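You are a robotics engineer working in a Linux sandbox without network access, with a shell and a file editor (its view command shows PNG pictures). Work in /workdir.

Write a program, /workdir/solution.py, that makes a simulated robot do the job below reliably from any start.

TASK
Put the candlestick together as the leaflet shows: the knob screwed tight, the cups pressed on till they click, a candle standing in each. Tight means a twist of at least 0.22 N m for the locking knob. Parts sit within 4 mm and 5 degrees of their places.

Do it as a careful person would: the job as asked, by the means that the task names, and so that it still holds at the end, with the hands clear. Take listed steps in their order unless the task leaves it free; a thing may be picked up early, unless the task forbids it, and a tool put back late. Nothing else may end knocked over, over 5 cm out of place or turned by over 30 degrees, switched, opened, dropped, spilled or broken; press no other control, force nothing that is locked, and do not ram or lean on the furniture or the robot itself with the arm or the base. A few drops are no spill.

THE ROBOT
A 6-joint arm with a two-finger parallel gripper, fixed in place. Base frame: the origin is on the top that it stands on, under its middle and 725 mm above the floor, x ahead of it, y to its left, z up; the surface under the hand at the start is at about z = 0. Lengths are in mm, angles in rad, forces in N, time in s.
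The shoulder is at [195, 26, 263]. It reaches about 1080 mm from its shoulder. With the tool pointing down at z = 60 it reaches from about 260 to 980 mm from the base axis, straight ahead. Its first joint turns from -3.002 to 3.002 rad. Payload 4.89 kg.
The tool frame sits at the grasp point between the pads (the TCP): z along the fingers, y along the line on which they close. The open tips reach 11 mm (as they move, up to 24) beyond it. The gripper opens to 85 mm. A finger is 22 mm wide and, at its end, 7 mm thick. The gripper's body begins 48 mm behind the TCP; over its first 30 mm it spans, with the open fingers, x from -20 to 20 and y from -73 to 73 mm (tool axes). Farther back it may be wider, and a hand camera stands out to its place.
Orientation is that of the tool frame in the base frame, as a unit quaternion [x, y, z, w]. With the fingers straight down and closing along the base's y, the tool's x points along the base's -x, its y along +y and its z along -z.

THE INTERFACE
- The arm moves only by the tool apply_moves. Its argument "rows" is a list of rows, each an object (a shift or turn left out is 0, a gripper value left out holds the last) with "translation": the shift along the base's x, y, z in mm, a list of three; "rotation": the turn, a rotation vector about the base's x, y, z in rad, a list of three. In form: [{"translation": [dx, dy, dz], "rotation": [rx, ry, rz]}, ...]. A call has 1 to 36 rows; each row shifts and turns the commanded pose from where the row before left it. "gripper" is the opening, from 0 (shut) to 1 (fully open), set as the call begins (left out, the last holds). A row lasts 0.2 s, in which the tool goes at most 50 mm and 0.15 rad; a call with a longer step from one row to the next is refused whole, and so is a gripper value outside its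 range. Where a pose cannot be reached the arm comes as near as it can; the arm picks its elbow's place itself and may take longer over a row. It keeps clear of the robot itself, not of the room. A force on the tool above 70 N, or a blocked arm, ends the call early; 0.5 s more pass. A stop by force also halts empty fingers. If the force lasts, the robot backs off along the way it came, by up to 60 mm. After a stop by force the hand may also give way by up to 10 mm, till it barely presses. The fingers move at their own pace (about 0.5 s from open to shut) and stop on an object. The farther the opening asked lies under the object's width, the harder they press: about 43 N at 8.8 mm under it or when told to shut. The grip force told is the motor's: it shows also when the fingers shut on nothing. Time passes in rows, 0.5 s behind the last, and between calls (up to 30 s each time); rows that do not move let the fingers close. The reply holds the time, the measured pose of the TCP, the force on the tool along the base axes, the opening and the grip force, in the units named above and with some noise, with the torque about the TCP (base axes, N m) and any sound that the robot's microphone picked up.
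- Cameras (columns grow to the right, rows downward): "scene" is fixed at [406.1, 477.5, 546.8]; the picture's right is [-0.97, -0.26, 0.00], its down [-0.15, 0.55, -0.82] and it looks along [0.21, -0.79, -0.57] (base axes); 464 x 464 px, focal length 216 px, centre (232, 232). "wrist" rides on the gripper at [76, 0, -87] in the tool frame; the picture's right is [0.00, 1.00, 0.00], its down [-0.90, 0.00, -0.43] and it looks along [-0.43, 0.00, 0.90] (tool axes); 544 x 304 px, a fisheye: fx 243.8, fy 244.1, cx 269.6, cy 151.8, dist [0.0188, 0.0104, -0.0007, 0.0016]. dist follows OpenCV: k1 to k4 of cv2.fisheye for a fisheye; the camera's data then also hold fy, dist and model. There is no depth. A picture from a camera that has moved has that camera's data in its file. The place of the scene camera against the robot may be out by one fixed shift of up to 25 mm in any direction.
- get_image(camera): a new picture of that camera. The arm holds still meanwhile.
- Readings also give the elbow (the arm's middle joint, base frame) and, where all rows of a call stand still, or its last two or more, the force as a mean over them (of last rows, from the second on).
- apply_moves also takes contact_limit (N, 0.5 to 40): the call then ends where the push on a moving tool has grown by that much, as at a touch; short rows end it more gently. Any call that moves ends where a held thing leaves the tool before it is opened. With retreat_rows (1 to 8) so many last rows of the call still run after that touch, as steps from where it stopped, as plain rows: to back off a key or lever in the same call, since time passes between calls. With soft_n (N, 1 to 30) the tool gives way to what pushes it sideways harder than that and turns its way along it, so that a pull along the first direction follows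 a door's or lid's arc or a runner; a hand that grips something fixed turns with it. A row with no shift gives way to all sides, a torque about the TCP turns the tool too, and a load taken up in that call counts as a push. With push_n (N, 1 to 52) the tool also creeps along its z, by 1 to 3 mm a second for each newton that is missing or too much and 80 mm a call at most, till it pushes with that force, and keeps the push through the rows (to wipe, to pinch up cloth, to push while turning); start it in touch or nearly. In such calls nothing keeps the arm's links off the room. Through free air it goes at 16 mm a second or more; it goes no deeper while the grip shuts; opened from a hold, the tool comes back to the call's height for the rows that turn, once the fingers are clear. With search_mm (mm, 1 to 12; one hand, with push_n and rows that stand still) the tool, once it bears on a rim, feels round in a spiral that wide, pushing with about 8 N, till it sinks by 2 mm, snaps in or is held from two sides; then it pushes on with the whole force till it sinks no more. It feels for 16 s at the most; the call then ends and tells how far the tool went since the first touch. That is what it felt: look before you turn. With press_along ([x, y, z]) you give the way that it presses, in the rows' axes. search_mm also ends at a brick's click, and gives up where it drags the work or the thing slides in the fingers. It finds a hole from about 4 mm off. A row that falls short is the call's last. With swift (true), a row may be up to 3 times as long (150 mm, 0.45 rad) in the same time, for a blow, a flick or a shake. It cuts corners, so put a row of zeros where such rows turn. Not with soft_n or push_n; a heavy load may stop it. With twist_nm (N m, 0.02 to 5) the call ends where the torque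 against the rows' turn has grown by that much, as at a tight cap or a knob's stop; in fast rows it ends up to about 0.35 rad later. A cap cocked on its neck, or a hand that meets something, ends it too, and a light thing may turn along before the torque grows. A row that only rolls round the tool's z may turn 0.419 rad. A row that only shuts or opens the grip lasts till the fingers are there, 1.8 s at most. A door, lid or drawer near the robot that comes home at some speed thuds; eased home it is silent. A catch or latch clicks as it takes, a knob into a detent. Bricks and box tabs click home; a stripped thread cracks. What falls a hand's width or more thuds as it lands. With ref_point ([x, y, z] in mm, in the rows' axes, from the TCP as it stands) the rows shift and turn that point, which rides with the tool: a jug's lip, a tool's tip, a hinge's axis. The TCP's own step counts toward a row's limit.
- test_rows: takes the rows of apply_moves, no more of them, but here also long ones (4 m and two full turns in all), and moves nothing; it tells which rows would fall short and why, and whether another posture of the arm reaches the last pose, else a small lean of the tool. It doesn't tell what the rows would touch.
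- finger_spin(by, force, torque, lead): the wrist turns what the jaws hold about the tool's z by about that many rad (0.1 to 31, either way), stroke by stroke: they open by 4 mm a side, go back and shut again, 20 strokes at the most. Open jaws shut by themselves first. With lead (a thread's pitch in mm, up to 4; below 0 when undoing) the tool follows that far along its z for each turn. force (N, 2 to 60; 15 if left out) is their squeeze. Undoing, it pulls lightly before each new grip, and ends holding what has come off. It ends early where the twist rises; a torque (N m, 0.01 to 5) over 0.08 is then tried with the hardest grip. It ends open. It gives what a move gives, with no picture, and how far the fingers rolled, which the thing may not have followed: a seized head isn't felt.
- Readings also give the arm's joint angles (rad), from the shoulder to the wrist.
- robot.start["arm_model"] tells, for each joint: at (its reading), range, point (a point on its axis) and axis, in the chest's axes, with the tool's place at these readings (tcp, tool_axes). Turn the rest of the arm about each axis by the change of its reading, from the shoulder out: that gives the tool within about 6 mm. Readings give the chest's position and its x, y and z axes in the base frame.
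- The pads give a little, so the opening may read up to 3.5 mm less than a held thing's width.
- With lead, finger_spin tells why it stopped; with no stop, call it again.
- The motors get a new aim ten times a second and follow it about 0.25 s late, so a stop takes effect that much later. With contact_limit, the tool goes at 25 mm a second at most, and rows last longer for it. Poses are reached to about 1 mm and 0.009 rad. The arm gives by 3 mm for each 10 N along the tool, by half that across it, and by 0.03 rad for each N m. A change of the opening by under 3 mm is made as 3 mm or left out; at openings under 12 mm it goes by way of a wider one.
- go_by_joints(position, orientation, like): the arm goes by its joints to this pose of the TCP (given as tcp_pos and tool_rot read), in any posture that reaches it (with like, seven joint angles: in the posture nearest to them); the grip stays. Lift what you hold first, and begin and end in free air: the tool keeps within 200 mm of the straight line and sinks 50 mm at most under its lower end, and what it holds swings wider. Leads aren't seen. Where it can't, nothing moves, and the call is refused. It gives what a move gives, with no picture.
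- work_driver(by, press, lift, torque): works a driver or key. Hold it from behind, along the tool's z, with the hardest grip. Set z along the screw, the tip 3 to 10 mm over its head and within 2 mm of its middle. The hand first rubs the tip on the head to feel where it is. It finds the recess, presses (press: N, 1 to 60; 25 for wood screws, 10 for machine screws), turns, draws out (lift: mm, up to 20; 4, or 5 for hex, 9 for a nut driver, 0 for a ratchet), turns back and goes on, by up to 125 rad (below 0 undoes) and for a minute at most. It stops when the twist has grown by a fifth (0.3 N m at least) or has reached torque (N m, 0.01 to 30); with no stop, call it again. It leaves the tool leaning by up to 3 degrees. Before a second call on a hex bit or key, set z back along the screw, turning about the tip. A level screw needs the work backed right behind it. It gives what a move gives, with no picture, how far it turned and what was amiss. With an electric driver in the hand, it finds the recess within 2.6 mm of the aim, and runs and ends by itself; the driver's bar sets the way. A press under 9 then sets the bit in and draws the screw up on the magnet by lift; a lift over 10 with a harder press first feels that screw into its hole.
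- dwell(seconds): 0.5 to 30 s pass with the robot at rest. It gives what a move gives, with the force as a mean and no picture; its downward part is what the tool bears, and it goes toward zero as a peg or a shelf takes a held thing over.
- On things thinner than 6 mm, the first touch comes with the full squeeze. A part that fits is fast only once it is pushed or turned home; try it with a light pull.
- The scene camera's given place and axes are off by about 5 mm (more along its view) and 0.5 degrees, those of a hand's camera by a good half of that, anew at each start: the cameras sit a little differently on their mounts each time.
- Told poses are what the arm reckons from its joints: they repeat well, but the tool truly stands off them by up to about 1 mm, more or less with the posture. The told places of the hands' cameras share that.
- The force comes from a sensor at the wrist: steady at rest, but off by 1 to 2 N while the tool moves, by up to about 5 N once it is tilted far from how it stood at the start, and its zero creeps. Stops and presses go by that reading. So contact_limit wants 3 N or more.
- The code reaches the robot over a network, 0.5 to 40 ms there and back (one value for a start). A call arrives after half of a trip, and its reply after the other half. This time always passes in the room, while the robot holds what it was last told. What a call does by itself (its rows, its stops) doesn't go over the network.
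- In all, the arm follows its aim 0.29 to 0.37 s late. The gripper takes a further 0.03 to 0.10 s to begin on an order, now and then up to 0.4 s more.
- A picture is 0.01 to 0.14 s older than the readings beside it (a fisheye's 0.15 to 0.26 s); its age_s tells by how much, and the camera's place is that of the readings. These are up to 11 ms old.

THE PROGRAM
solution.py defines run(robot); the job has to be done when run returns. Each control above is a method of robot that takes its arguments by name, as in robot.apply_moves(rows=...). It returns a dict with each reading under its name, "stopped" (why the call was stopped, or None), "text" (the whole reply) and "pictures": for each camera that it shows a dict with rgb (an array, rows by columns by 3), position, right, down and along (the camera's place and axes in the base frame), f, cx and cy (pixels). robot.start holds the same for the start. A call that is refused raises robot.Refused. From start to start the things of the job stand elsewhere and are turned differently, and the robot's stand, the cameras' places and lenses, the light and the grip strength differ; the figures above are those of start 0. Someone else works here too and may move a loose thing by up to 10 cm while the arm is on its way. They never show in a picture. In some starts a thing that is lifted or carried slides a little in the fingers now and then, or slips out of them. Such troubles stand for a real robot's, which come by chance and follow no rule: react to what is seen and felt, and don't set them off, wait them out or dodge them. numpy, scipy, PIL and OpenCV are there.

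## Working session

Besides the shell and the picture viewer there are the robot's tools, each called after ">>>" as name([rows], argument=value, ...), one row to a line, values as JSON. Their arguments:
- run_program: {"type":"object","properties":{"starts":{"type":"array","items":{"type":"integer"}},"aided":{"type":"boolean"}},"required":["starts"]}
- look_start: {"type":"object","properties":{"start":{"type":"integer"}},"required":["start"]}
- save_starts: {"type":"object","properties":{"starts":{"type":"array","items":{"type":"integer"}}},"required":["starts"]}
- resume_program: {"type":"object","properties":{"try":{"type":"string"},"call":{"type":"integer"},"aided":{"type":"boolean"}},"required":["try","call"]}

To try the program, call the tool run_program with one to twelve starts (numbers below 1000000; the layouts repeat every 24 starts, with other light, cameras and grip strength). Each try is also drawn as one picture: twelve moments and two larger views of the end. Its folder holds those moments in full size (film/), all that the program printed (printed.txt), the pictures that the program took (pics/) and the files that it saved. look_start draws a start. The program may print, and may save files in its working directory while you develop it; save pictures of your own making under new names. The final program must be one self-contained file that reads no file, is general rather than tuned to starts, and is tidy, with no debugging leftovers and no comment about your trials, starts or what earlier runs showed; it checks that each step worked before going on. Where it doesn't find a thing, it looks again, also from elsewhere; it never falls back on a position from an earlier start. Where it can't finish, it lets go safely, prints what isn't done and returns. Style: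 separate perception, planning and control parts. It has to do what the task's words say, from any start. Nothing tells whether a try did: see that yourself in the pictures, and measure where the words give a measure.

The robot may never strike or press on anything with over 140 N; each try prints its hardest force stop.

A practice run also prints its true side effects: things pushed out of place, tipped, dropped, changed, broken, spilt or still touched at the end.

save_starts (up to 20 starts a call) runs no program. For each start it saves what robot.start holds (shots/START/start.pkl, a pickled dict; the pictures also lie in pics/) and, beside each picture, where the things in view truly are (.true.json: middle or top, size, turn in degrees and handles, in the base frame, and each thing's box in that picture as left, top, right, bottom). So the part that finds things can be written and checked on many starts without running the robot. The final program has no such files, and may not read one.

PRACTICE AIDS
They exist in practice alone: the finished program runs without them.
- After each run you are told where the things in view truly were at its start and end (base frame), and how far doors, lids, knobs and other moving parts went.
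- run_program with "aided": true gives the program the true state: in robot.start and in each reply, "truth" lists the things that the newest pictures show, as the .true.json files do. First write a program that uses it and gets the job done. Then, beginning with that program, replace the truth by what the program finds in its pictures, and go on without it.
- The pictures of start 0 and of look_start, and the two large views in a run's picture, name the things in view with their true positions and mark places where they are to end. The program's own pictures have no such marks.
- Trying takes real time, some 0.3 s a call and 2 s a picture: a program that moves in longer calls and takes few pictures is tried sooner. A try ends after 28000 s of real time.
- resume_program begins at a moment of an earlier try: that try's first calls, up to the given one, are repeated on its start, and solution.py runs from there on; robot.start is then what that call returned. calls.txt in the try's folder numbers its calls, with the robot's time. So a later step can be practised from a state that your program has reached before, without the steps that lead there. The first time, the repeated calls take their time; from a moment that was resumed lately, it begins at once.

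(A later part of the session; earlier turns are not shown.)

```bash
cd /workdir; ls; wc -l src/*.py; cat dev/mk.sh; ls runs | tail -30
```

```text
bak
dev
pics
runs
shots
solution.py
src
start0
view
   104 src/a_geometry.py
   247 src/b_shapes.py
   162 src/c_world.py
   259 src/d_camera.py
   107 src/e_chart.py
   171 src/f_recognise.py
    64 src/g_kin.py
   324 src/h_plan.py
   141 src/i_hand.py
   204 src/j_scout.py
   324 src/k_job.py
  2107 total
#!/bin/bash
cd /workdir; cat src/[a-z]_*.py dev/harness.py "$@" > solution.py
014_start12
014_start16
014_start4
015_start0
016_start4
017_start100
017_start101
017_start102
017_start107
017_start108
017_start112
018_start13
018_start2
018_start7
018_start9
019_start2
019_start7
019_start9
020_start123
020_start125
020_start127
020_start128
020_start132
020_start134
020_start135
020_start136
020_start137
020_start139
020_start141
020_start142
```

```bash
cd /workdir; cat src/a_*.py src/b_*.py src/c_*.py
```

```text
"""Assemble the candlestick: four arms into the foot, the knob, four cups, four candles.

Lengths are in mm and angles in rad.  A pose is a 4 x 4 matrix in the base frame.
"""
import re
from dataclasses import dataclass
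from functools import lru_cache
from itertools import product

import cv2
import numpy as np
from scipy.ndimage import gaussian_filter, maximum_filter
from scipy.spatial.transform import Rotation

# ======================================================================================
# Geometry
# ======================================================================================

EX, EY, UP = np.eye(3)
deg = np.radians


def frame(rotation=None, position=(0, 0, 0)):
    pose = np.eye(4)
    if rotation is not None:
        pose[:3, :3] = rotation
    pose[:3, 3] = position
    return pose


def turn(vector):
    return Rotation.from_rotvec(vector).as_matrix()


def turn_vector(rotation):
    return Rotation.from_matrix(rotation).as_rotvec()


def upright(x, y, z=0.0, yaw=0.0):
    return frame(turn(yaw * UP), (x, y, z))


def shifted(pose, shift):
    return frame(pose[:3, :3], pose[:3, 3] + shift)


def turned(pose, vector, about=None):
    """The pose turned by a rotation vector about a point (its own origin by default)."""
    about = pose[:3, 3] if about is None else about
    rotation = turn(vector)
    return frame(rotation @ pose[:3, :3], about + rotation @ (pose[:3, 3] - about))


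def inverse(pose):
    return frame(pose[:3, :3].T, -pose[:3, :3].T @ pose[:3, 3])


def carry(pose, points):
    return np.asarray(points, float) @ pose[:3, :3].T + pose[:3, 3]


def unit(vectors):
    return vectors / (np.linalg.norm(vectors, axis=-1, keepdims=True) + 1e-12)


def norm(vector):
    return float(np.linalg.norm(vector))


def wrap(angle):
    return (angle + np.pi) % (2 * np.pi) - np.pi


def bearing(vector):
    return float(np.arctan2(vector[1], vector[0]))


def level(yaw):
    return np.array([np.cos(yaw), np.sin(yaw), 0.0])


def angle_between(a, b):
    return float(np.arccos(np.clip(unit(a) @ unit(b), -1, 1)))


def alike(first, second, distance):
    """Whether two poses are within a distance of each other and turned much the same."""
    return norm(first[:3, 3] - second[:3, 3]) < distance and norm(first[:3, :3] - second[:3, :3]) < 0.3


def tilt_of(pose):
    return angle_between(pose[:3, 2], UP)


def straightened(pose, about=None):
    """The pose turned the shortest way so that its z points up."""
    return turned(pose, unit(np.cross(pose[:3, 2], UP)) * tilt_of(pose), about)


def pointing_down(heading, lean=0.0):
    """Tool rotation with the camera facing the heading; a lean swings the tips that way too."""
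    return turn(heading * UP) @ turn(-lean * EY) @ np.diag([-1.0, 1.0, -1.0])


# ======================================================================================
# Shapes of the kit, of what stands round it, and of the hand
# ======================================================================================
# A shape tells how far points are from it.  The kit's shapes also give sample points on the
# edges that an eye may see, as rows of (point, tangent, outward direction of an outline).
# A "solid" is a pair of a shape and its pose.

FOOT_TOP, STUD_TOP = 101.0, 115.0
ARM_TOP, PEG_RADIUS = 102.0, 109.7      # an arm's frame is that of the foot it hangs in
CUP_FLOOR = 15.2


def edge_rows(points, tangents, outward):
    points = np.atleast_2d(points)
    return np.hstack([points, np.broadcast_to(tangents, points.shape),
                      np.broadcast_to(outward, points.shape)])


def line_edge(start, end, outward=(0, 0, 0), spacing=3.0, margin=1.8):
    start, end = np.array(start, float), np.array(end, float)
    length = norm(end - start)
    count = max(1, round((length - 2 * margin) / spacing) + 1)
    along = np.linspace(margin, length - margin, count) if count > 1 else np.array([length / 2])
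    tangent = (end - start) / length
    return edge_rows(start + along[:, None] * tangent, tangent, outward)


def turned_rows(rows, pose):
    """Edge samples given in a frame, expressed in the frame that holds this pose."""
    return np.c_[carry(pose, rows[:, :3]), (rows[:, 3:].reshape(-1, 3) @ pose[:3, :3].T).reshape(-1, 6)]


def box_distance(offsets):
    """Signed distance from a box, from how far a point is beyond each pair of its faces."""
    return np.linalg.norm(np.maximum(offsets, 0), axis=-1) + np.minimum(offsets.max(-1), 0)


class Outline:
    """A closed plane outline, counter-clockwise, with a table of signed distances."""

    def __init__(self, corners):
        self.corners = np.array(corners, float)
        sides = unit(np.roll(self.corners, -1, axis=0) - self.corners)
        self.normals = np.c_[sides[:, 1], -sides[:, 0]]
        self.sharp = (self.normals * np.roll(self.normals, 1, axis=0)).sum(1) < np.cos(deg(38))
        self.cell = max(0.25, np.ptp(self.corners, axis=0).max() / 600)
        self.low, self.high = self.corners.min(0) - 40, self.corners.max(0) + 40
        inner = np.zeros(np.ceil((self.high - self.low) / self.cell).astype(int)[::-1] + 2, np.uint8)
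        cv2.fillPoly(inner, [np.round((self.corners - self.low) / self.cell).astype(np.int32)], 1)
        outside, inside = (cv2.distanceTransform(a, cv2.DIST_L2, 5) for a in (1 - inner, inner))
        self.table = (outside - inside + inner) * self.cell

    def distance(self, u, v):
        a, b = np.clip(u, self.low[0], self.high[0]), np.clip(v, self.low[1], self.high[1])
        rows, columns = ((c - low) / self.cell + 0.5 for c, low in ((b, self.low[1]), (a, self.low[0])))
        return self.table[rows.astype(int), columns.astype(int)] + np.hypot(u - a, v - b)


class Shape:
    """corners span the shape; it looks the same again after a turn about z by period (0: any turn)."""

    def __init__(self, corners, colour=None, period=2 * np.pi):
        self.corners, self.colour, self.period = np.array(corners, float), colour, period
        self.middle = (self.corners.min(0) + self.corners.max(0)) / 2
        self.reach = float(np.linalg.norm(self.corners - self.middle, axis=1).max()) + 1

    def holds(self, points):
        return self.distance(points) < -0.3

    def underside(self, pose):
        return float(carry(pose, self.corners)[:, 2].min())

    @lru_cache(maxsize=None)
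    def filling(self, spacing):
        """Points on a grid that fill the shape."""
        axes = [np.linspace(low, high, int((high - low) / spacing) + 2)
                for low, high in zip(self.corners.min(0), self.corners.max(0))]
        points = np.stack(np.meshgrid(*[(a[1:] + a[:-1]) / 2 for a in axes]), axis=-1).reshape(-1, 3)
        return points[self.distance(points) < spacing / 4]


class Slab(Shape):
    """An outline in the x-z plane, with a thickness along y."""

    def __init__(self, corners, thickness, colour=None, period=2 * np.pi):
        self.outline, self.half = Outline(corners), thickness / 2
        super().__init__([(x, y, z) for x, z in corners for y in (-self.half, self.half)], colour, period)

    def distance(self, points):
        across = np.abs(points[..., 1]) - self.half
        return box_distance(np.stack([self.outline.distance(points[..., 0], points[..., 2]), across], axis=-1))

    @lru_cache(maxsize=None)
    def _creases(self):
        """Edge samples with the normals of the two faces that meet there, and if sharply."""
        corners, normals = (np.insert(a, 1, 0, axis=1) for a in (self.outline.corners, self.outline.normals))
        side, creases = self.half * EY, []
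        for k, (corner, following) in enumerate(zip(corners, np.roll(corners, -1, axis=0))):
            creases += [(line_edge(corner + s * side, following + s * side, spacing=3.5), normals[k], s * EY, True)
                        for s in (1, -1)]
            creases.append((line_edge(corner - side, corner + side, spacing=1.0, margin=2.0),
                            normals[k - 1], normals[k], self.outline.sharp[k]))
        counts = [len(crease[0]) for crease in creases]
        rows, *faces = zip(*creases)
        return np.vstack(rows), *(np.repeat(values, counts, axis=0) for values in faces)

    def edges(self, eye):
        rows, first, second, sharp = self._creases()
        facing = np.array([(normals * unit(eye - rows[:, :3])).sum(1) for normals in (first, second)])
        rim = (facing.max(0) > 0.1) & (facing.min(0) <= 0)
        return np.c_[rows[:, :6], (first + second) * rim[:, None]][rim | sharp & (facing.min(0) > 0)]


class Lathe(Shape):
    """A body of revolution about z, from its (radius, z) profile; faint corners show only as outlines."""

    def __init__(self, profile, colour=None, faint=(), spacing=3.0):
        self.profile, self.faint, self.spacing = np.array(profile, float), faint, spacing
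        self.outline = Outline(profile + [(-r, z) for r, z in profile[-2:0:-1]])
        super().__init__([r * level(k * np.pi / 6) + z * UP for r, z in profile[1:-1] for k in range(12)], colour, 0.0)

    def distance(self, points):
        return self.outline.distance(np.hypot(points[..., 0], points[..., 1]), points[..., 2])

    def edges(self, eye):
        return np.vstack([part(k, eye) for k in range(1, len(self.profile) - 1) for part in (self._ring, self._flanks)])

    def _ring(self, k, eye):
        radius, z = self.profile[k]
        angles = np.linspace(0, 2 * np.pi, max(12, int(2 * np.pi * radius / self.spacing)), False)
        radial = np.c_[np.cos(angles), np.sin(angles), 0 * angles]
        points = radius * radial + z * UP
        normals = [n[0] * radial + n[1] * UP for n in self.outline.normals[k - 1:k + 1]]
        facing = np.array([(n * unit(eye - points)).sum(1) for n in normals])
        rim = (facing.max(0) > 0) & (facing.min(0) <= 0)
        crease = (facing.min(0) > 0) & self.outline.sharp[k] & (k not in self.faint)
        tangents = np.c_[-radial[:, 1], radial[:, 0], 0 * angles]
        return edge_rows(points, tangents, (normals[0] + normals[1]) * rim[:, None])[rim | crease]

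    def _flanks(self, k, eye):
        (r0, z0), (r1, z1) = self.profile[k:k + 2]
        rows = [np.zeros((0, 9))]
        if z1 - z0 > 2.4:
            cosine = (r0 + (r1 - r0) / (z1 - z0) * (eye[2] - z0)) / (norm(eye[:2]) + 1e-9)
            for side in (1, -1) if abs(cosine) < 0.9 else ():
                radial = level(bearing(eye) + side * np.arccos(cosine))
                rows.append(line_edge(r0 * radial + z0 * UP, r1 * radial + z1 * UP, radial))
        return np.vstack(rows)


class Union(Shape):
    """Several solids taken as one shape."""

    def __init__(self, solids, colour=None):
        self.solids = solids
        super().__init__(np.vstack([carry(pose, shape.corners) for shape, pose in solids]), colour)

    def distance(self, points):
        return np.min([shape.distance(carry(inverse(pose), points)) for shape, pose in self.solids], axis=0)

    def edges(self, eye):
        return np.vstack([turned_rows(shape.edges(carry(inverse(pose), eye)), pose) for shape, pose in self.solids])


class FootShape(Shape):
    """A round plate, a neck, and a square box with a slot in each wall round the stud."""

    OUTER, INNER, SLOT, SILL, FLOOR = 28.0, 20.0, 5.5, 80.0, 50.0
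    plate = Lathe([(0, 0), (72, 0), (72, 10.4), (0, 10.4)], 'black', faint=(1, 2), spacing=7.0)
    core = Lathe([(0, 10), (23, 10), (14, 25), (14, 56), (4, 56), (4, STUD_TOP), (0, STUD_TOP)])

    def __init__(self):
        a, b, g = self.OUTER, self.INNER, self.SLOT
        corners = [(a, g), (a, a), (g, a), (g, b), (b, b), (b, g)]
        quarter = np.vstack([line_edge((*p, FOOT_TOP), (*q, FOOT_TOP), spacing=2.5)
                             for p, q in zip(corners, corners[1:] + corners[:1])])
        self.top = np.vstack([turned_rows(quarter, upright(0, 0, 0, k * np.pi / 2)) for k in range(4)])
        super().__init__(np.vstack([self.plate.corners, self.core.corners]), 'black', np.pi / 2)

    def distance(self, points):
        x, y, z = np.abs(points[..., 0]), np.abs(points[..., 1]), points[..., 2]
        box = box_distance(np.stack([x - self.OUTER, y - self.OUTER, np.maximum(self.FLOOR - z, z - FOOT_TOP)], -1))
        hollow = np.maximum(np.minimum(self.INNER - np.maximum(x, y), z - self.FLOOR - 6),
                            np.minimum(self.SLOT - np.minimum(x, y), z - self.SILL))
        return np.min([np.maximum(box, hollow), self.plate.distance(points), self.core.distance(points)], axis=0)

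    def edges(self, eye):
        return np.vstack([self.top, self.plate.edges(eye)])


class HandShape(Shape):
    """What the fingers and their links hide from the hand's camera, a little oversize."""

    def __init__(self, width):
        self.half, self.tip = width / 2, tip_reach(width)
        super().__init__(list(product((-21, 21), (-self.half - 62, self.half + 62), (-75, self.tip + 2))))

    def holds(self, points):
        x, y, back = np.abs(points[..., 0]), np.abs(points[..., 1]), self.tip - points[..., 2]
        pads = (x < 12.5) & (y > self.half - 1.2) & (y < self.half + 10 + 0.25 * back) & (back > -1.5) & (back < 45)
        gap = min(self.half - 1.2, 9)
        inner = np.interp(back, [36, 52, 71, 72], [self.half - 1.2, max(self.half - 8, gap), gap, -1])
        outer = np.interp(back, [36, 52, 100], [self.half + 30, self.half + 42, 75])
        return pads | (x < 21) & (y > inner) & (y < outer) & (back > 36) & (back < 100)

    def distance(self, points):
        return np.where(self.holds(points), -1.0, 10.0)


def tip_reach(width):
    """How far the finger tips lie beyond the TCP at this opening."""
    return 24.0 - 13.0 * (max(width, 0.0) / 85.0) ** 2.2


@lru_cache(maxsize=None)
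def hand_shape(width):
    return HandShape(width)


def block(length, width, height, colour=None):
    return Slab([(-length / 2, 0), (length / 2, 0), (length / 2, height), (-length / 2, height)], width, colour, np.pi)


def post(radius, height, colour=None):
    return Lathe([(0, 0), (radius, 0), (radius, height), (0, height)], colour)


FOOT = FootShape()
ARM = Union([(Slab([(10.5, 58), (19.5, 58), (19.5, 80), (28.5, 80), (28.5, 58), (85, 58), (98, 61), (108, 68),
                    (115, 78), (119, 90), (120, 96), (120, 102), (100, 102), (97.3, 91.5), (95, 85.5), (90.5, 81.3),
                    (84, 79.5), (58, 79.5), (52, 81), (47.5, 84.7), (44.3, 92), (41.5, 102), (10.5, 102)], 10.0),
              np.eye(4)),
             (Lathe([(0, 101), (4, 101), (4, 112.3), (3, 114), (0, 114)], faint=(1, 2, 3), spacing=1.6),
              upright(110, 0))], 'blue')
KNOB = Lathe([(0, 0), (23, 0), (23, 3.9), (11.6, 3.9), (11.6, 17), (16.2, 17), (16.2, 33), (10.8, 39.1), (0, 39.1)],
             'red', faint=(3, 4))
CUP = Lathe([(0, 0), (7.5, 0), (7.5, 12), (19.8, 15.6), (19.8, 16.4), (13, 15.3), (13, 33), (13.4, 34.9),
             (11.5, 35.2), (11, 32), (11, CUP_FLOOR), (0, CUP_FLOOR)], 'yellow', faint=(2, 4, 5, 9, 10))
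CANDLE = Lathe([(0, 0), (8.6, 0), (10.1, 3.3), (10.2, 81), (9.2, 85.5), (7, 92), (4.5, 94.5), (1.5, 96), (0, 96)], 'yellow')

ARM_RACK, CANDLE_RACK, CUP_RACK = block(120, 165, 22, 'rack'), block(200, 60, 28, 'wood'), block(220, 54, 14, 'wood')
MUG = post(55, 110, 'teal')
LEAFLET = Slab([(-98, 0), (100, 0), (100, 265), (52, 265)], 420)       # the sheet faces -x
WALL = Slab([(170, 0), (400, 0), (400, 1200), (170, 1200)], 900)        # in the leaflet's frame
STAND = [(block(300, 444, 33), upright(0, 0, 68)), (post(80, 330), upright(60, 0)), (post(45, 900), upright(-95, -165))]


# ======================================================================================
# The kit, and what is believed about the table
# ======================================================================================

PAD_HALF = 11.0


@dataclass(eq=False)
class Grip:
    pose: np.ndarray      # the tool in the part's frame
    width: float
    cost: float
    family: tuple         # shared by grips that differ only by a turn about a round part's axis


def grips(x, height, width, depths, pitches, spins=None, cost=0.0, centred=False):
    """Grips round an upright line through x, with the pads above a height or centred on it.

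    The tips pass the line by one of the depths, of which the first is the best.
    """
    found = []
    for (rank, depth), pitch in product(enumerate(depths), pitches):
        rise = 0.0 if centred else depth * np.cos(deg(pitch)) + PAD_HALF * abs(np.sin(deg(pitch)))
        for spin in range(0, 360, 15) if spins is None else spins:
            rotation = pointing_down(deg(spin), deg(pitch))
            pose = frame(rotation, (x, 0, height + rise) + (depth - tip_reach(width)) * rotation[:, 2])
            found.append(Grip(pose, width, cost + 8 * rank ** 2 + 0.4 * abs(pitch) + 6 * bool(pitch),
                              (x, depth, pitch, spins and spin, width)))
    return found


def corner_grips(x, height, width, cost):
    """Grips across an upright of an arm that lies flat: a corner of each pad reaches down beside it."""
    found = []
    for spin, side, pitch in product((90, 270), (1, -1), (45, 50, 55, 60, 65)):
        rotation = pointing_down(deg(spin), side * deg(pitch))
        corner = rotation @ (-side * PAD_HALF, 0, tip_reach(width))
        pose = frame(rotation, (x, 3.6 * np.sign(rotation[1, 2]), height) - corner)
        found.append(Grip(pose, width, cost + 0.5 * abs(pitch - 55), (x, side * pitch, spin)))
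    return found


def beam_grips(x, height, width, cost):
    """Grips from straight above across the beam of an arm that lies flat."""
    rotations = [np.c_[np.cross(jaws, along), jaws, along] for jaws, along in product((UP, -UP), (EY, -EY))]
    return [Grip(frame(rotation, (x, 0, height) + (3.4 - tip_reach(width)) * rotation[:, 2]), width, cost, (x, k))
            for k, rotation in enumerate(rotations)]


@dataclass(eq=False)
class Kind:
    name: str
    shape: Shape
    grips: list
    rests: tuple          # the tilts in which it can lie on the table
    holder: Shape         # the rack that it comes in ...
    raised: float         # ... and the height of its underside there
    carrier: 'Kind'       # what it is mounted on; None for the foot
    seats: list           # its places, each in the frame of its carrier
    entry: float          # how far above its seat it first meets the carrier
    slack: float          # how far above its seat it may stop when it has entered
    hover: float          # how far above its seat both can be seen well
    most_lean: float      # how far the hand may lean in mounting it


PITCHES = range(-80, 81, 10)
STEEP = [side * pitch for side in (1, -1) for pitch in range(60, 141, 10)]      # for a part that is on its side or head
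ARMS = Kind('arm', ARM,
            [grip for x, spin in product((45, 55, 66), (0, 180))
             for grip in grips(x, 70.5, 10.0, (20,), range(-40, 41, 10), (spin,), 0.6 * (x - 45) + spin / 15)]
            + grips(28, 81.5, 35.0, (5, 2), range(-50, 51, 10), (90, 270))
            + corner_grips(27, 96, 33.0, 60) + corner_grips(109.5, 98, 21.0, 70) + beam_grips(70, 68.75, 21.5, 30),
            (deg(90), deg(-90)), ARM_RACK, 12.0, None, [upright(0, 0, 0, k * np.pi / 2) for k in range(4)],
            entry=44, slack=4.5, hover=66, most_lean=deg(32))
KNOBS = Kind('knob', KNOB, grips(0, 13.5, 32.3, (11, 6, 2), PITCHES) + grips(0, 2.0, 46.0, (9,), STEEP, cost=60, centred=True),
             (deg(103), deg(180)), None, 0.0, None, [upright(0, 0, ARM_TOP)],
             entry=14, slack=11, hover=45, most_lean=deg(6))
CUPS = Kind('cup', CUP, grips(0, 17.4, 26.9, (10, 5, 2), PITCHES) + grips(0, 15.0, 39.0, (9,), STEEP, cost=60, centred=True),
            (deg(50), deg(107), deg(180)), CUP_RACK, 14.0, ARMS, [upright(PEG_RADIUS, 0, ARM_TOP + 0.5)] * 4,
            entry=15, slack=4.5, hover=52, most_lean=deg(23))
CANDLES = Kind('candle', CANDLE, grips(0, 42.5, 19.8, (20, 8, 0), PITCHES),
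               (deg(90),), CANDLE_RACK, 6.0, CUPS, [upright(0, 0, CUP_FLOOR)] * 4,
               entry=21, slack=5, hover=55, most_lean=deg(62))
KINDS = ARMS, KNOBS, CUPS, CANDLES      # in the leaflet's order


def resting(shape, place, yaw=0.0, tilt=0.0, height=0.0, spin=0.0):
    """The pose of a shape that is rolled by tilt, has its middle over a place and its underside at a height."""
    rotation = turn(yaw * UP) @ turn(tilt * EX) @ turn(spin * UP)
    middle = rotation @ shape.middle
    return frame(rotation, (place[0] - middle[0], place[1] - middle[1], height - shape.underside(frame(rotation))))


@dataclass(eq=False)
class Part:
    kind: Kind
    pose: np.ndarray
    sure: bool = True     # False while only its rough place is known

    @property
    def solid(self):
        return self.kind.shape, self.pose

    @property
    def middle(self):
        return carry(self.pose, self.kind.shape.middle)


class World:
    """Where the fixtures, the foot, the loose parts and the mounted parts are believed to be."""

    def __init__(self):
        self.fixtures = {}      # shape: pose
        self.holders = {}       # shape: pose
        self.foot = None
        self.loose = []
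        self.mounted = {}       # (kind, index): pose in the foot's frame
        self.chart = None       # the last view of the whole table
        self.airspace = Outline([(-90, -220), (250, -220), (250, 150), (-90, 150)])     # known to be free of walls

    def widen_airspace(self, places):
        corners = np.vstack([self.airspace.corners, places]).astype(np.float32)
        self.airspace = Outline(cv2.convexHull(corners)[:, 0])

    def placed(self, kind, index):
        """The solid of a mounted part, or of the foot."""
        return (FOOT, self.foot) if kind is None else (kind.shape, self.foot @ self.mounted[kind, index])

    def seat(self, kind, index):
        return straightened(self.placed(kind.carrier, index)[1] @ kind.seats[index])

    def move_foot(self, pose):
        """Put the foot at this pose, and all that is mounted right on its seat."""
        self.foot = pose
        for place in self.mounted:
            self.mounted[place] = inverse(pose) @ self.seat(*place)

    def free_seats(self, kind):
        return [index for index in range(len(kind.seats)) if (kind, index) not in self.mounted]

    def loose_parts(self, kind):
        return [part for part in self.loose if part.kind is kind]

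    def surroundings(self):
        return STAND + list(self.fixtures.items())

    def candlestick(self, left_out=()):
        """The solids of the foot and of what is mounted, but for a (kind, index) place."""
        places = [] if self.foot is None else [(None, 0), *self.mounted]
        return [self.placed(*place) for place in places if place != left_out]

    def solids(self, *left_out):
        """All that is known, but for some loose parts."""
        return (self.surroundings() + list(self.holders.items()) + self.candlestick()
                + [part.solid for part in self.loose if part not in left_out])

    def neighbours(self, part, reach):
        """The other loose parts within reach of this one, nearest first."""
        near = [other for other in self.loose if other is not part and norm(other.middle - part.middle) < reach]
        return sorted(near, key=lambda other: norm(other.middle - part.middle))
```

```bash
cd /workdir; cat src/d_*.py src/e_*.py
```

```text
# ======================================================================================
# Perception: pictures, and fitting shapes to them
# ======================================================================================

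CAMERA_AT = np.array([76.3, 0.0, -86.3])
CAMERA_PITCH = deg(25.5)
CAMERA_MOUNT = frame(turn(-CAMERA_PITCH * EY) @ turn(np.pi / 2 * UP), CAMERA_AT)
MOUNT_DOUBT = np.array([3.0, 3.0, 5.0, 0.008, 0.008, 0.008])


def sample(image, pixels):
    """Image values at (column, row) positions of any leading shape."""
    pixels = np.asarray(pixels, np.float32)
    flat = pixels.reshape(-1, 2)
    padded = np.vstack([flat, np.zeros((-len(flat) % 512 + 512, 2), np.float32)]).reshape(-1, 512, 2)
    values = cv2.remap(image, padded, None, cv2.INTER_LINEAR, borderMode=cv2.BORDER_REPLICATE)
    return values.reshape(-1, *image.shape[2:])[:len(flat)].reshape(*pixels.shape[:-1], *image.shape[2:])


def ramp(values, low, high):
    return np.clip((values - low) / (high - low), 0, 1)


def tones_of(image):
    """Red over green, green over blue, and green, as logarithms."""
    red, green, blue = np.moveaxis(np.log(image + 4), -1, 0)
    return np.stack([red - green, green - blue, green], axis=-1)


def colour_maps(tones):
    """How much each pixel looks like each material, from its tones against the table's hue."""
    a, b, light = np.moveaxis(tones, -1, 0)
    table = ramp(np.hypot(a - 0.01, 0.7 * (b - 0.01)), 0.075, 0.045)
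    light = light - np.median(light[table > 0.5] if table.sum() > 500 else light)
    blue = ramp(-a - b, 0.36, 0.58) * ramp(-b, 0.15, 0.25) * ramp(light, 0.25, 0.0)
    red = ramp(a - np.abs(b), 0.2, 0.4)
    yellow = ramp(b - 0.8 * a, 0.14, 0.3) * ramp(b, 0.1, 0.2)
    wood = ramp(a, 0.07, 0.13) * (1 - yellow) * (1 - red)
    grey = ramp(-a - b, 0.55, 0.35)
    return {'table': table * ramp(light, -1.2, -0.8), 'blue': blue, 'red': red, 'yellow': yellow, 'wood': wood,
            'rack': np.maximum(wood, blue), 'teal': ramp(-a - np.abs(b), 0.15, 0.3),
            'black': grey * ramp(-a - b, 0.08, 0.15) * ramp(light, -0.3, -0.5),
            'paper': grey * ramp(-a - b, 0.04, 0.09) * ramp(light, -0.3, -0.05)}


class Optics:
    """What has been learnt about one camera: its mounting error and the table's hue in it."""

    def __init__(self):
        self.error = np.eye(4)
        self.cast = np.zeros(3, np.float32)

    def learn_cast(self, views, centre):
        """Take the commonest hue on the table round this point as the table's."""
        points = np.array([(centre[0] + x, centre[1] + y, 0.0) for x, y in product(range(-240, 241, 12), repeat=2)])
        hues = np.vstack([tones_of(sample(view.smooth, view.project(points[view.sees(points)])))[:, :2]
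                          for view in views])
        company = (np.linalg.norm(hues[::4, None] - hues[::4], axis=2) < 0.03).sum(1)
        common = hues[::4][company.argmax()]
        self.cast[:2] = np.median(hues[np.linalg.norm(hues - common, axis=1) < 0.05], axis=0)


class View:
    """One picture with its camera; a wrist picture also knows the tool's pose and opening."""

    def __init__(self, picture, optics, width=None):
        self.optics = optics
        self.rgb = np.asarray(picture['rgb'])
        axes = np.array([picture['right'], picture['down'], picture['along']], float).T
        self.told = frame(Rotation.from_matrix(axes).as_matrix(), picture['position'])
        self.focal = np.array([picture['f'], picture.get('fy', picture['f'])], float)
        self.centre = np.array([picture['cx'], picture['cy']], float)
        self.fisheye = picture.get('model') == 'fisheye'
        self.distortion = np.r_[np.asarray(picture.get('dist', np.zeros(4)))[3::-1], 1.0]
        self.smooth = cv2.GaussianBlur(self.rgb.astype(np.float32), (0, 0), 0.7)
        self.tool = self.told @ inverse(CAMERA_MOUNT)
        self.own_parts = [] if width is None else [(hand_shape(round(width)), self.tool)]
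        self._colours = None

    @property
    def pose(self):
        return self.told @ self.optics.error

    @property
    def eye(self):
        return self.pose[:3, 3]

    def lens(self, local):
        """Pixels of points that are given in the camera's axes."""
        radius = np.hypot(local[..., 0], local[..., 1]) + 1e-9
        angle = np.arctan2(radius, local[..., 2])
        if self.fisheye:
            angle = np.minimum(angle, 1.7)
            bent = angle * np.polyval(self.distortion, angle ** 2)
        else:
            bent = np.tan(np.minimum(angle, 1.5))
        return local[..., :2] * (bent / radius)[..., None] * self.focal + self.centre

    def project(self, points):
        return self.lens(carry(inverse(self.pose), points))

    def in_frame(self, pixels, margin=3):
        rows, columns = self.rgb.shape[:2]
        inside = (pixels > margin).all(-1) & (pixels < [columns - 1 - margin, rows - 1 - margin]).all(-1)
        if self.fisheye:
            inside &= np.linalg.norm(pixels - self.centre, axis=-1) < columns / 2 - 6
        return inside

    def hidden(self, points, solids):
        """Which points have the hand or one of the (shape, pose) solids in front of them."""
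        hidden = np.zeros(len(points), bool)
        rays = unit(self.eye - points)
        for shape, pose in self.own_parts + list(solids):
            offset = carry(pose, shape.middle) - points
            nearest = (offset * rays).sum(1)
            near = np.flatnonzero((np.linalg.norm(offset - nearest[:, None] * rays, axis=1) < shape.reach) & ~hidden)
            steps = nearest[near, None] + np.arange(-shape.reach, shape.reach, 1.2)
            between = (steps > 0.8) & (steps < np.linalg.norm(self.eye - points[near], axis=1)[:, None] - 20)
            probes = carry(inverse(pose), points[near, None] + steps[..., None] * rays[near, None])
            hidden[near] = (shape.holds(probes) & between).any(1)
        return hidden

    def sees(self, points, solids=()):
        seen = self.in_frame(self.project(points))
        seen[seen] = ~self.hidden(points[seen], solids)
        return seen

    def cover(self, mask, solids):
        """Clear the pixels that the solids take up in a mask of the picture's size."""
        for shape, pose in solids:
            spacing = max(3, round(shape.reach / 25))
            points = carry(pose, shape.filling(spacing))
            pixels = self.project(points)
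            radii = 1 + 0.75 * spacing * self.focal[0] / np.maximum(np.linalg.norm(points - self.eye, axis=1), 30)
            near = (np.abs(pixels - self.centre) < self.centre + 20).all(1)
            for pixel, radius in zip(np.round(pixels[near]).astype(int).tolist(), radii[near].round().astype(int).tolist()):
                cv2.circle(mask, pixel, radius, 0, -1)

    def field(self):
        """A mask of the pixels that show the room."""
        mask = self.in_frame(np.dstack(np.indices(self.rgb.shape[:2])[::-1])).astype(np.float32)
        self.cover(mask, self.own_parts)
        return mask

    def colour(self, name):
        if self._colours is None:
            self._colours = colour_maps(tones_of(self.smooth) - self.optics.cast)
        return self._colours[name]


class Edges:
    """The edge samples of a shape that one view can see."""

    def __init__(self, view, shape, pose, others=()):
        rows = shape.edges(carry(inverse(pose), view.eye))
        points = carry(pose, rows[:, :3])
        pixels = view.project(points)
        tangents = view.project(points + rows[:, 3:6] @ pose[:3, :3].T) - pixels
        scale = view.focal[0] / np.linalg.norm(points - view.eye, axis=1)
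        keep = view.in_frame(pixels) & (np.linalg.norm(tangents, axis=1) > 0.25 * scale) & (points[:, 2] > -3)
        keep[keep] = ~view.hidden(points[keep], [(shape, pose), *others])
        self.view, self.colour, self.local, self.pixels = view, shape.colour, rows[keep, :3], pixels[keep]
        self.normals = unit(tangents[keep]) @ np.array([[0.0, 1.0], [-1.0, 0.0]])
        outward = view.project(points[keep] + rows[keep, 6:] @ pose[:3, :3].T) - self.pixels
        self.outline = rows[keep, 6:].any(1)
        self.normals[(outward * self.normals).sum(1) < 0] *= -1

    def find(self, window):
        """Look across each sample for a colour step; sets targets and found."""
        offsets = np.arange(-window - 1, window + 1.01, 0.25)
        across = self.pixels[:, None] + offsets[:, None] * self.normals[:, None]
        along = self.normals[:, None, ::-1] * [1, -1]
        profile = sum(sample(self.view.smooth, across + k * along) for k in (-1, 0, 1)) / 3
        step = np.linalg.norm(profile[:, 4:] - profile[:, :-4], axis=2)
        offsets, before, here, after = offsets[3:-3], step[:, :-2], step[:, 1:-1], step[:, 2:]
        merit = np.where((here >= before) & (here > after), here * np.exp(-0.5 * (offsets / window) ** 2), 0)
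        inner, outer = (sample(self.view.colour(self.colour), across[:, 3:-3] + k * self.normals[:, None]) for k in (-2, 2))
        ending = self.outline[:, None] * np.maximum(inner - outer, 0) * (window > 2.5)
        best = np.arange(len(merit)), (merit * (1 + 3 * ending)).argmax(1)
        curve = np.minimum(before[best] - 2 * here[best] + after[best], -1e-6)
        self.offsets = offsets[best[1]] + np.clip(0.125 * (before[best] - after[best]) / curve, -0.2, 0.2)
        self.targets = self.pixels + self.offsets[:, None] * self.normals
        self.strength = np.clip((merit[best] - 2.5) / 9, 0, 1)
        return self

    def tints(self):
        """How much the picture has the shape's colour just inside its outline."""
        return sample(self.view.colour(self.colour), (self.pixels - 1.8 * self.normals)[self.outline])

    def linearise(self, pose, pivot):
        """Misses in pixels, and their rates by a (shift, turn) of the shape and of the camera."""
        camera = self.view.pose
        points = carry(pose, self.local)
        local = carry(inverse(camera), points)
        pixels = self.view.lens(local)
        rate = np.stack([((self.view.lens(local + 0.01 * e) - pixels) * self.normals).sum(1) / 0.01
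                         for e in np.eye(3)], axis=1)
        world = rate @ camera[:3, :3].T
        misses = ((self.targets - pixels) * self.normals).sum(1)
        return misses, np.c_[world, np.cross(points - pivot, world)], -np.c_[rate, np.cross(local, rate)]


@dataclass
class Fit:
    pose: np.ndarray
    quality: float    # the share of edge samples that lie on an edge, lessened where the colour is wrong


def fit_shape(shape, pose, views, doubt, others=(), windows=(4, 2.5, 1.5, 1.5), axes=None,
              pivot=None, calibrate=False):
    """Fit a shape's pose to the edges in the views.

    doubt gives the prior spread of the shift along and the turn about the given axes (the
    base's by default) at the pivot.  With calibrate, the camera's mounting is fitted too.
    """
    basis = np.kron(np.eye(2), np.eye(3) if axes is None else axes)
    pivot = shape.middle if pivot is None else pivot
    spread = np.r_[doubt, MOUNT_DOUBT if calibrate else np.zeros(6)] + 1e-6
    optics = views[0].optics
    total = np.r_[np.zeros(6), optics.error[:3, 3], turn_vector(optics.error[:3, :3])] * calibrate
    for window in windows:
        edges = [Edges(view, shape, pose, others).find(window) for view in views]
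        strength = np.concatenate([e.strength for e in edges])
        if len(strength) < 8:
            return Fit(pose, 0.0)
        for scale in (window / 2, window / 4, window / 4, window / 5):
            about = carry(pose, pivot)
            misses, by_shape, by_camera = map(np.concatenate, zip(*(e.linearise(pose, about) for e in edges)))
            rates = np.c_[by_shape @ basis, by_camera] * spread
            weights = strength / (1 + (misses / scale) ** 2) / 0.7 ** 2
            step = spread * np.linalg.solve(rates.T @ (rates * weights[:, None]) + np.eye(12),
                                            rates.T @ (weights * misses) - total / spread)
            total += step
            move = basis @ step[:6]
            pose = shifted(turned(pose, move[3:], about), move[:3])
            if calibrate:
                optics.error = optics.error @ frame(turn(step[9:]), step[6:9])
    share = np.sum((np.abs(misses) < 0.8) & (strength > 0.1)) / (len(misses) + 4)
    tints = np.concatenate([e.tints() for e in edges])
    return Fit(pose, float(share * ramp(tints.sum() / (len(tints) + 1), 0.05, 0.35)))


def best_fit(shape, guesses, views, doubt, others=(), windows=(8, 5, 3, 2), **options):
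    """Try each guess, and polish those that come out best."""
    fits = sorted((fit_shape(shape, guess, views, doubt, others, windows, **options) for guess in guesses),
                  key=lambda fit: -fit.quality)
    return max((fit_shape(shape, fit.pose, views, doubt, others, (2.5, 1.5, 1.5), **options) for fit in fits[:3]),
               key=lambda fit: fit.quality)


def calibrate_on_foot(views, guess):
    """Fit the hand camera's mounting, and the foot's pose, to views of the foot from several sides."""
    plate = fit_shape(FOOT.plate, guess, views, [10, 10, 0.3, 0, 0, 0], [(post(40, FOOT_TOP), guess)],
                      (20, 14, 8, 5, 3, 2), calibrate=True)
    guesses = [turned(plate.pose, deg(yaw) * UP) for yaw in range(0, 90, 9)]
    rough = best_fit(FOOT, guesses, views, [2, 2, 0.1, 0, 0, 0.1], windows=(6, 4, 3))
    return fit_shape(FOOT, rough.pose, views, [3, 3, 0.3, 0, 0, 0.1], windows=(6, 4, 3, 2, 1.5, 1.5), calibrate=True)


# ======================================================================================
# Perception: the table from above
# ======================================================================================

class Chart:
    """Maps of each colour at chosen heights over the table, merged from several views."""

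    CELL = 5.0
    X, Y = np.meshgrid(np.arange(-350.0, 1150, CELL), np.arange(-1150.0, 600, CELL))

    def __init__(self, views, covered=()):
        self.views, self.blocking = views, list(covered)
        self.masks = [view.field() for view in views]
        self._sights = {}
        self.cover(covered)

    def cover(self, solids):
        """Leave known solids out of all that is looked for from now on."""
        self._layers = {}
        for view, mask in zip(self.views, self.masks):
            view.cover(mask, solids)

    def _sight(self, z):
        """For each view: where the cells at this height show, and how sharply."""
        if z not in self._sights:
            points = np.dstack([self.X, self.Y, np.full_like(self.X, z)])
            self._sights[z] = [(view.project(points).astype(np.float32),
                                np.minimum(500 / np.linalg.norm(points - view.eye, axis=2), 1.3).astype(np.float32) ** 3)
                               for view in self.views]
        return self._sights[z]

    def layer(self, colour, z):
        if (colour, z) not in self._layers:
            total, weight = 0.0, 0.05
            for view, mask, (pixels, sharpness) in zip(self.views, self.masks, self._sight(z)):
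                seen = cv2.remap(mask, pixels, None, cv2.INTER_NEAREST) * sharpness
                total, weight = total + seen * cv2.remap(view.colour(colour), pixels, None, cv2.INTER_LINEAR), weight + seen
            self._layers[colour, z] = (total / weight) ** 2
        return self._layers[colour, z]

    def bare_table(self):
        """The places (x, y) of the cells in broad stretches of bare table."""
        bare = cv2.morphologyEx((self.layer('table', 0) > 0.3).astype(np.uint8), cv2.MORPH_OPEN, np.ones((13, 13))) > 0
        return np.c_[self.X[bare], self.Y[bare]]

    def _match(self, shape, pose):
        """For each cell: how well the shape's colour fills the shape there and ends at its sides."""
        gap = max(1, round(0.07 * shape.reach / self.CELL))
        offsets = self.CELL * np.arange(-(shape.reach // self.CELL + 3 * gap + 1), shape.reach // self.CELL + 3 * gap + 2)
        x, y = np.meshgrid(offsets, offsets)
        low, top = (f(carry(pose, shape.corners)[:, 2]) for f in (np.min, np.max))
        scores = []
        for z in 4 * np.round(np.arange(top - 5, low + min(8, (top - low) / 3), -max(12, (top - low) / 5)) / 4):
            inner = shape.distance(carry(inverse(pose), np.dstack([x, y, np.full_like(x, z)]))) < self.CELL / 3
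            near, far = (cv2.dilate(inner.astype(np.uint8), cv2.getStructuringElement(cv2.MORPH_ELLIPSE, (k, k)))
                         for k in (2 * gap + 1, 6 * gap + 1))
            if inner.any():
                kernel = inner / inner.sum() - (far - near) / float((far - near).sum())
                scores.append((inner.sum() ** 0.5, cv2.filter2D(self.layer(shape.colour, z), -1, kernel.astype(np.float32))))
        return sum(weight * score for weight, score in scores) / sum(weight for weight, _ in scores)

    def spot(self, shape, tilt=0.0, height=0.0, least=0.2):
        """(score, pose) of the places where the shape seems to rest in this way, best first."""
        period = shape.period if tilt == 0 else 2 * np.pi
        yaws = np.arange(0, max(period, 1e-3), max(deg(5), 5 / shape.reach))
        best, which = np.full(self.X.shape, -1.0), np.zeros(self.X.shape)
        for yaw in yaws:
            score = self._match(shape, resting(shape, (0, 0), yaw, tilt, height))
            which[score > best] = yaw
            best = np.maximum(best, score)
        peaks = zip(*np.nonzero((best == maximum_filter(best, 9)) & (best > least)))
        return sorted(((float(best[at]), resting(shape, (self.X[at], self.Y[at]), which[at], tilt, height))
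                       for at in peaks), key=lambda found: -found[0])


def find_leaflet(chart):
    """The pose in which the leaflet's sheet covers the most paper and its margin the least, or None."""
    foot, top = np.array([-97.0, 0, 0]), np.array([53.0, 0, 262])
    steps = np.r_[-0.07, np.linspace(0.05, 0.95, 6), 1.07]
    across, up = (a.reshape(-1, 1) for a in np.meshgrid(steps, steps))
    points = foot + up * (top - foot) + (across - 0.5) * 420 * EY
    points[up[:, 0] < 0] = points[up[:, 0] < 0] * [1, 1, 0] - 10 * EX
    inner = ((np.abs(across - 0.5) < 0.5) & (np.abs(up - 0.5) < 0.5))[:, 0]
    papers = [cv2.morphologyEx(view.colour('paper'), cv2.MORPH_CLOSE, np.ones((5, 5))) for view in chart.views]

    def scores(places):
        cosine, sine = np.cos(places[:, 2:]), np.sin(places[:, 2:])
        world = np.dstack([places[:, :1] + cosine * points[:, 0] - sine * points[:, 1],
                           places[:, 1:2] + sine * points[:, 0] + cosine * points[:, 1], 0 * sine + points[:, 2]])
        total = 0.0
        for view, mask, paper in zip(chart.views, chart.masks, papers):
            values = sample(np.dstack([(paper - 0.3) * mask, paper * mask]), view.project(world))
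            total = total + values[:, inner, 0].mean(1) - 0.6 * values[:, ~inner, 1].mean(1)
        return total

    random = np.random.default_rng(0)
    odds = chart.layer('paper', 128).ravel().astype(float) + 1e-9
    cells = random.choice(odds.size, 4000, p=odds / odds.sum())
    places = np.c_[chart.X.ravel()[cells], chart.Y.ravel()[cells], random.uniform(-np.pi, np.pi, len(cells))]
    for spread in (60, 40, 25, 15, 8, 4):
        best = places[np.argsort(-scores(places))[:spread]]
        places = np.vstack([best, np.repeat(best, 900 // spread, axis=0)])
        places[spread:] += random.normal(0, spread, (len(places) - spread, 3)) * [1, 1, 0.004]
    x, y, yaw = places[scores(places).argmax()]
    return upright(x, y, 0, yaw) if scores(places).max() > 0.15 else None
```

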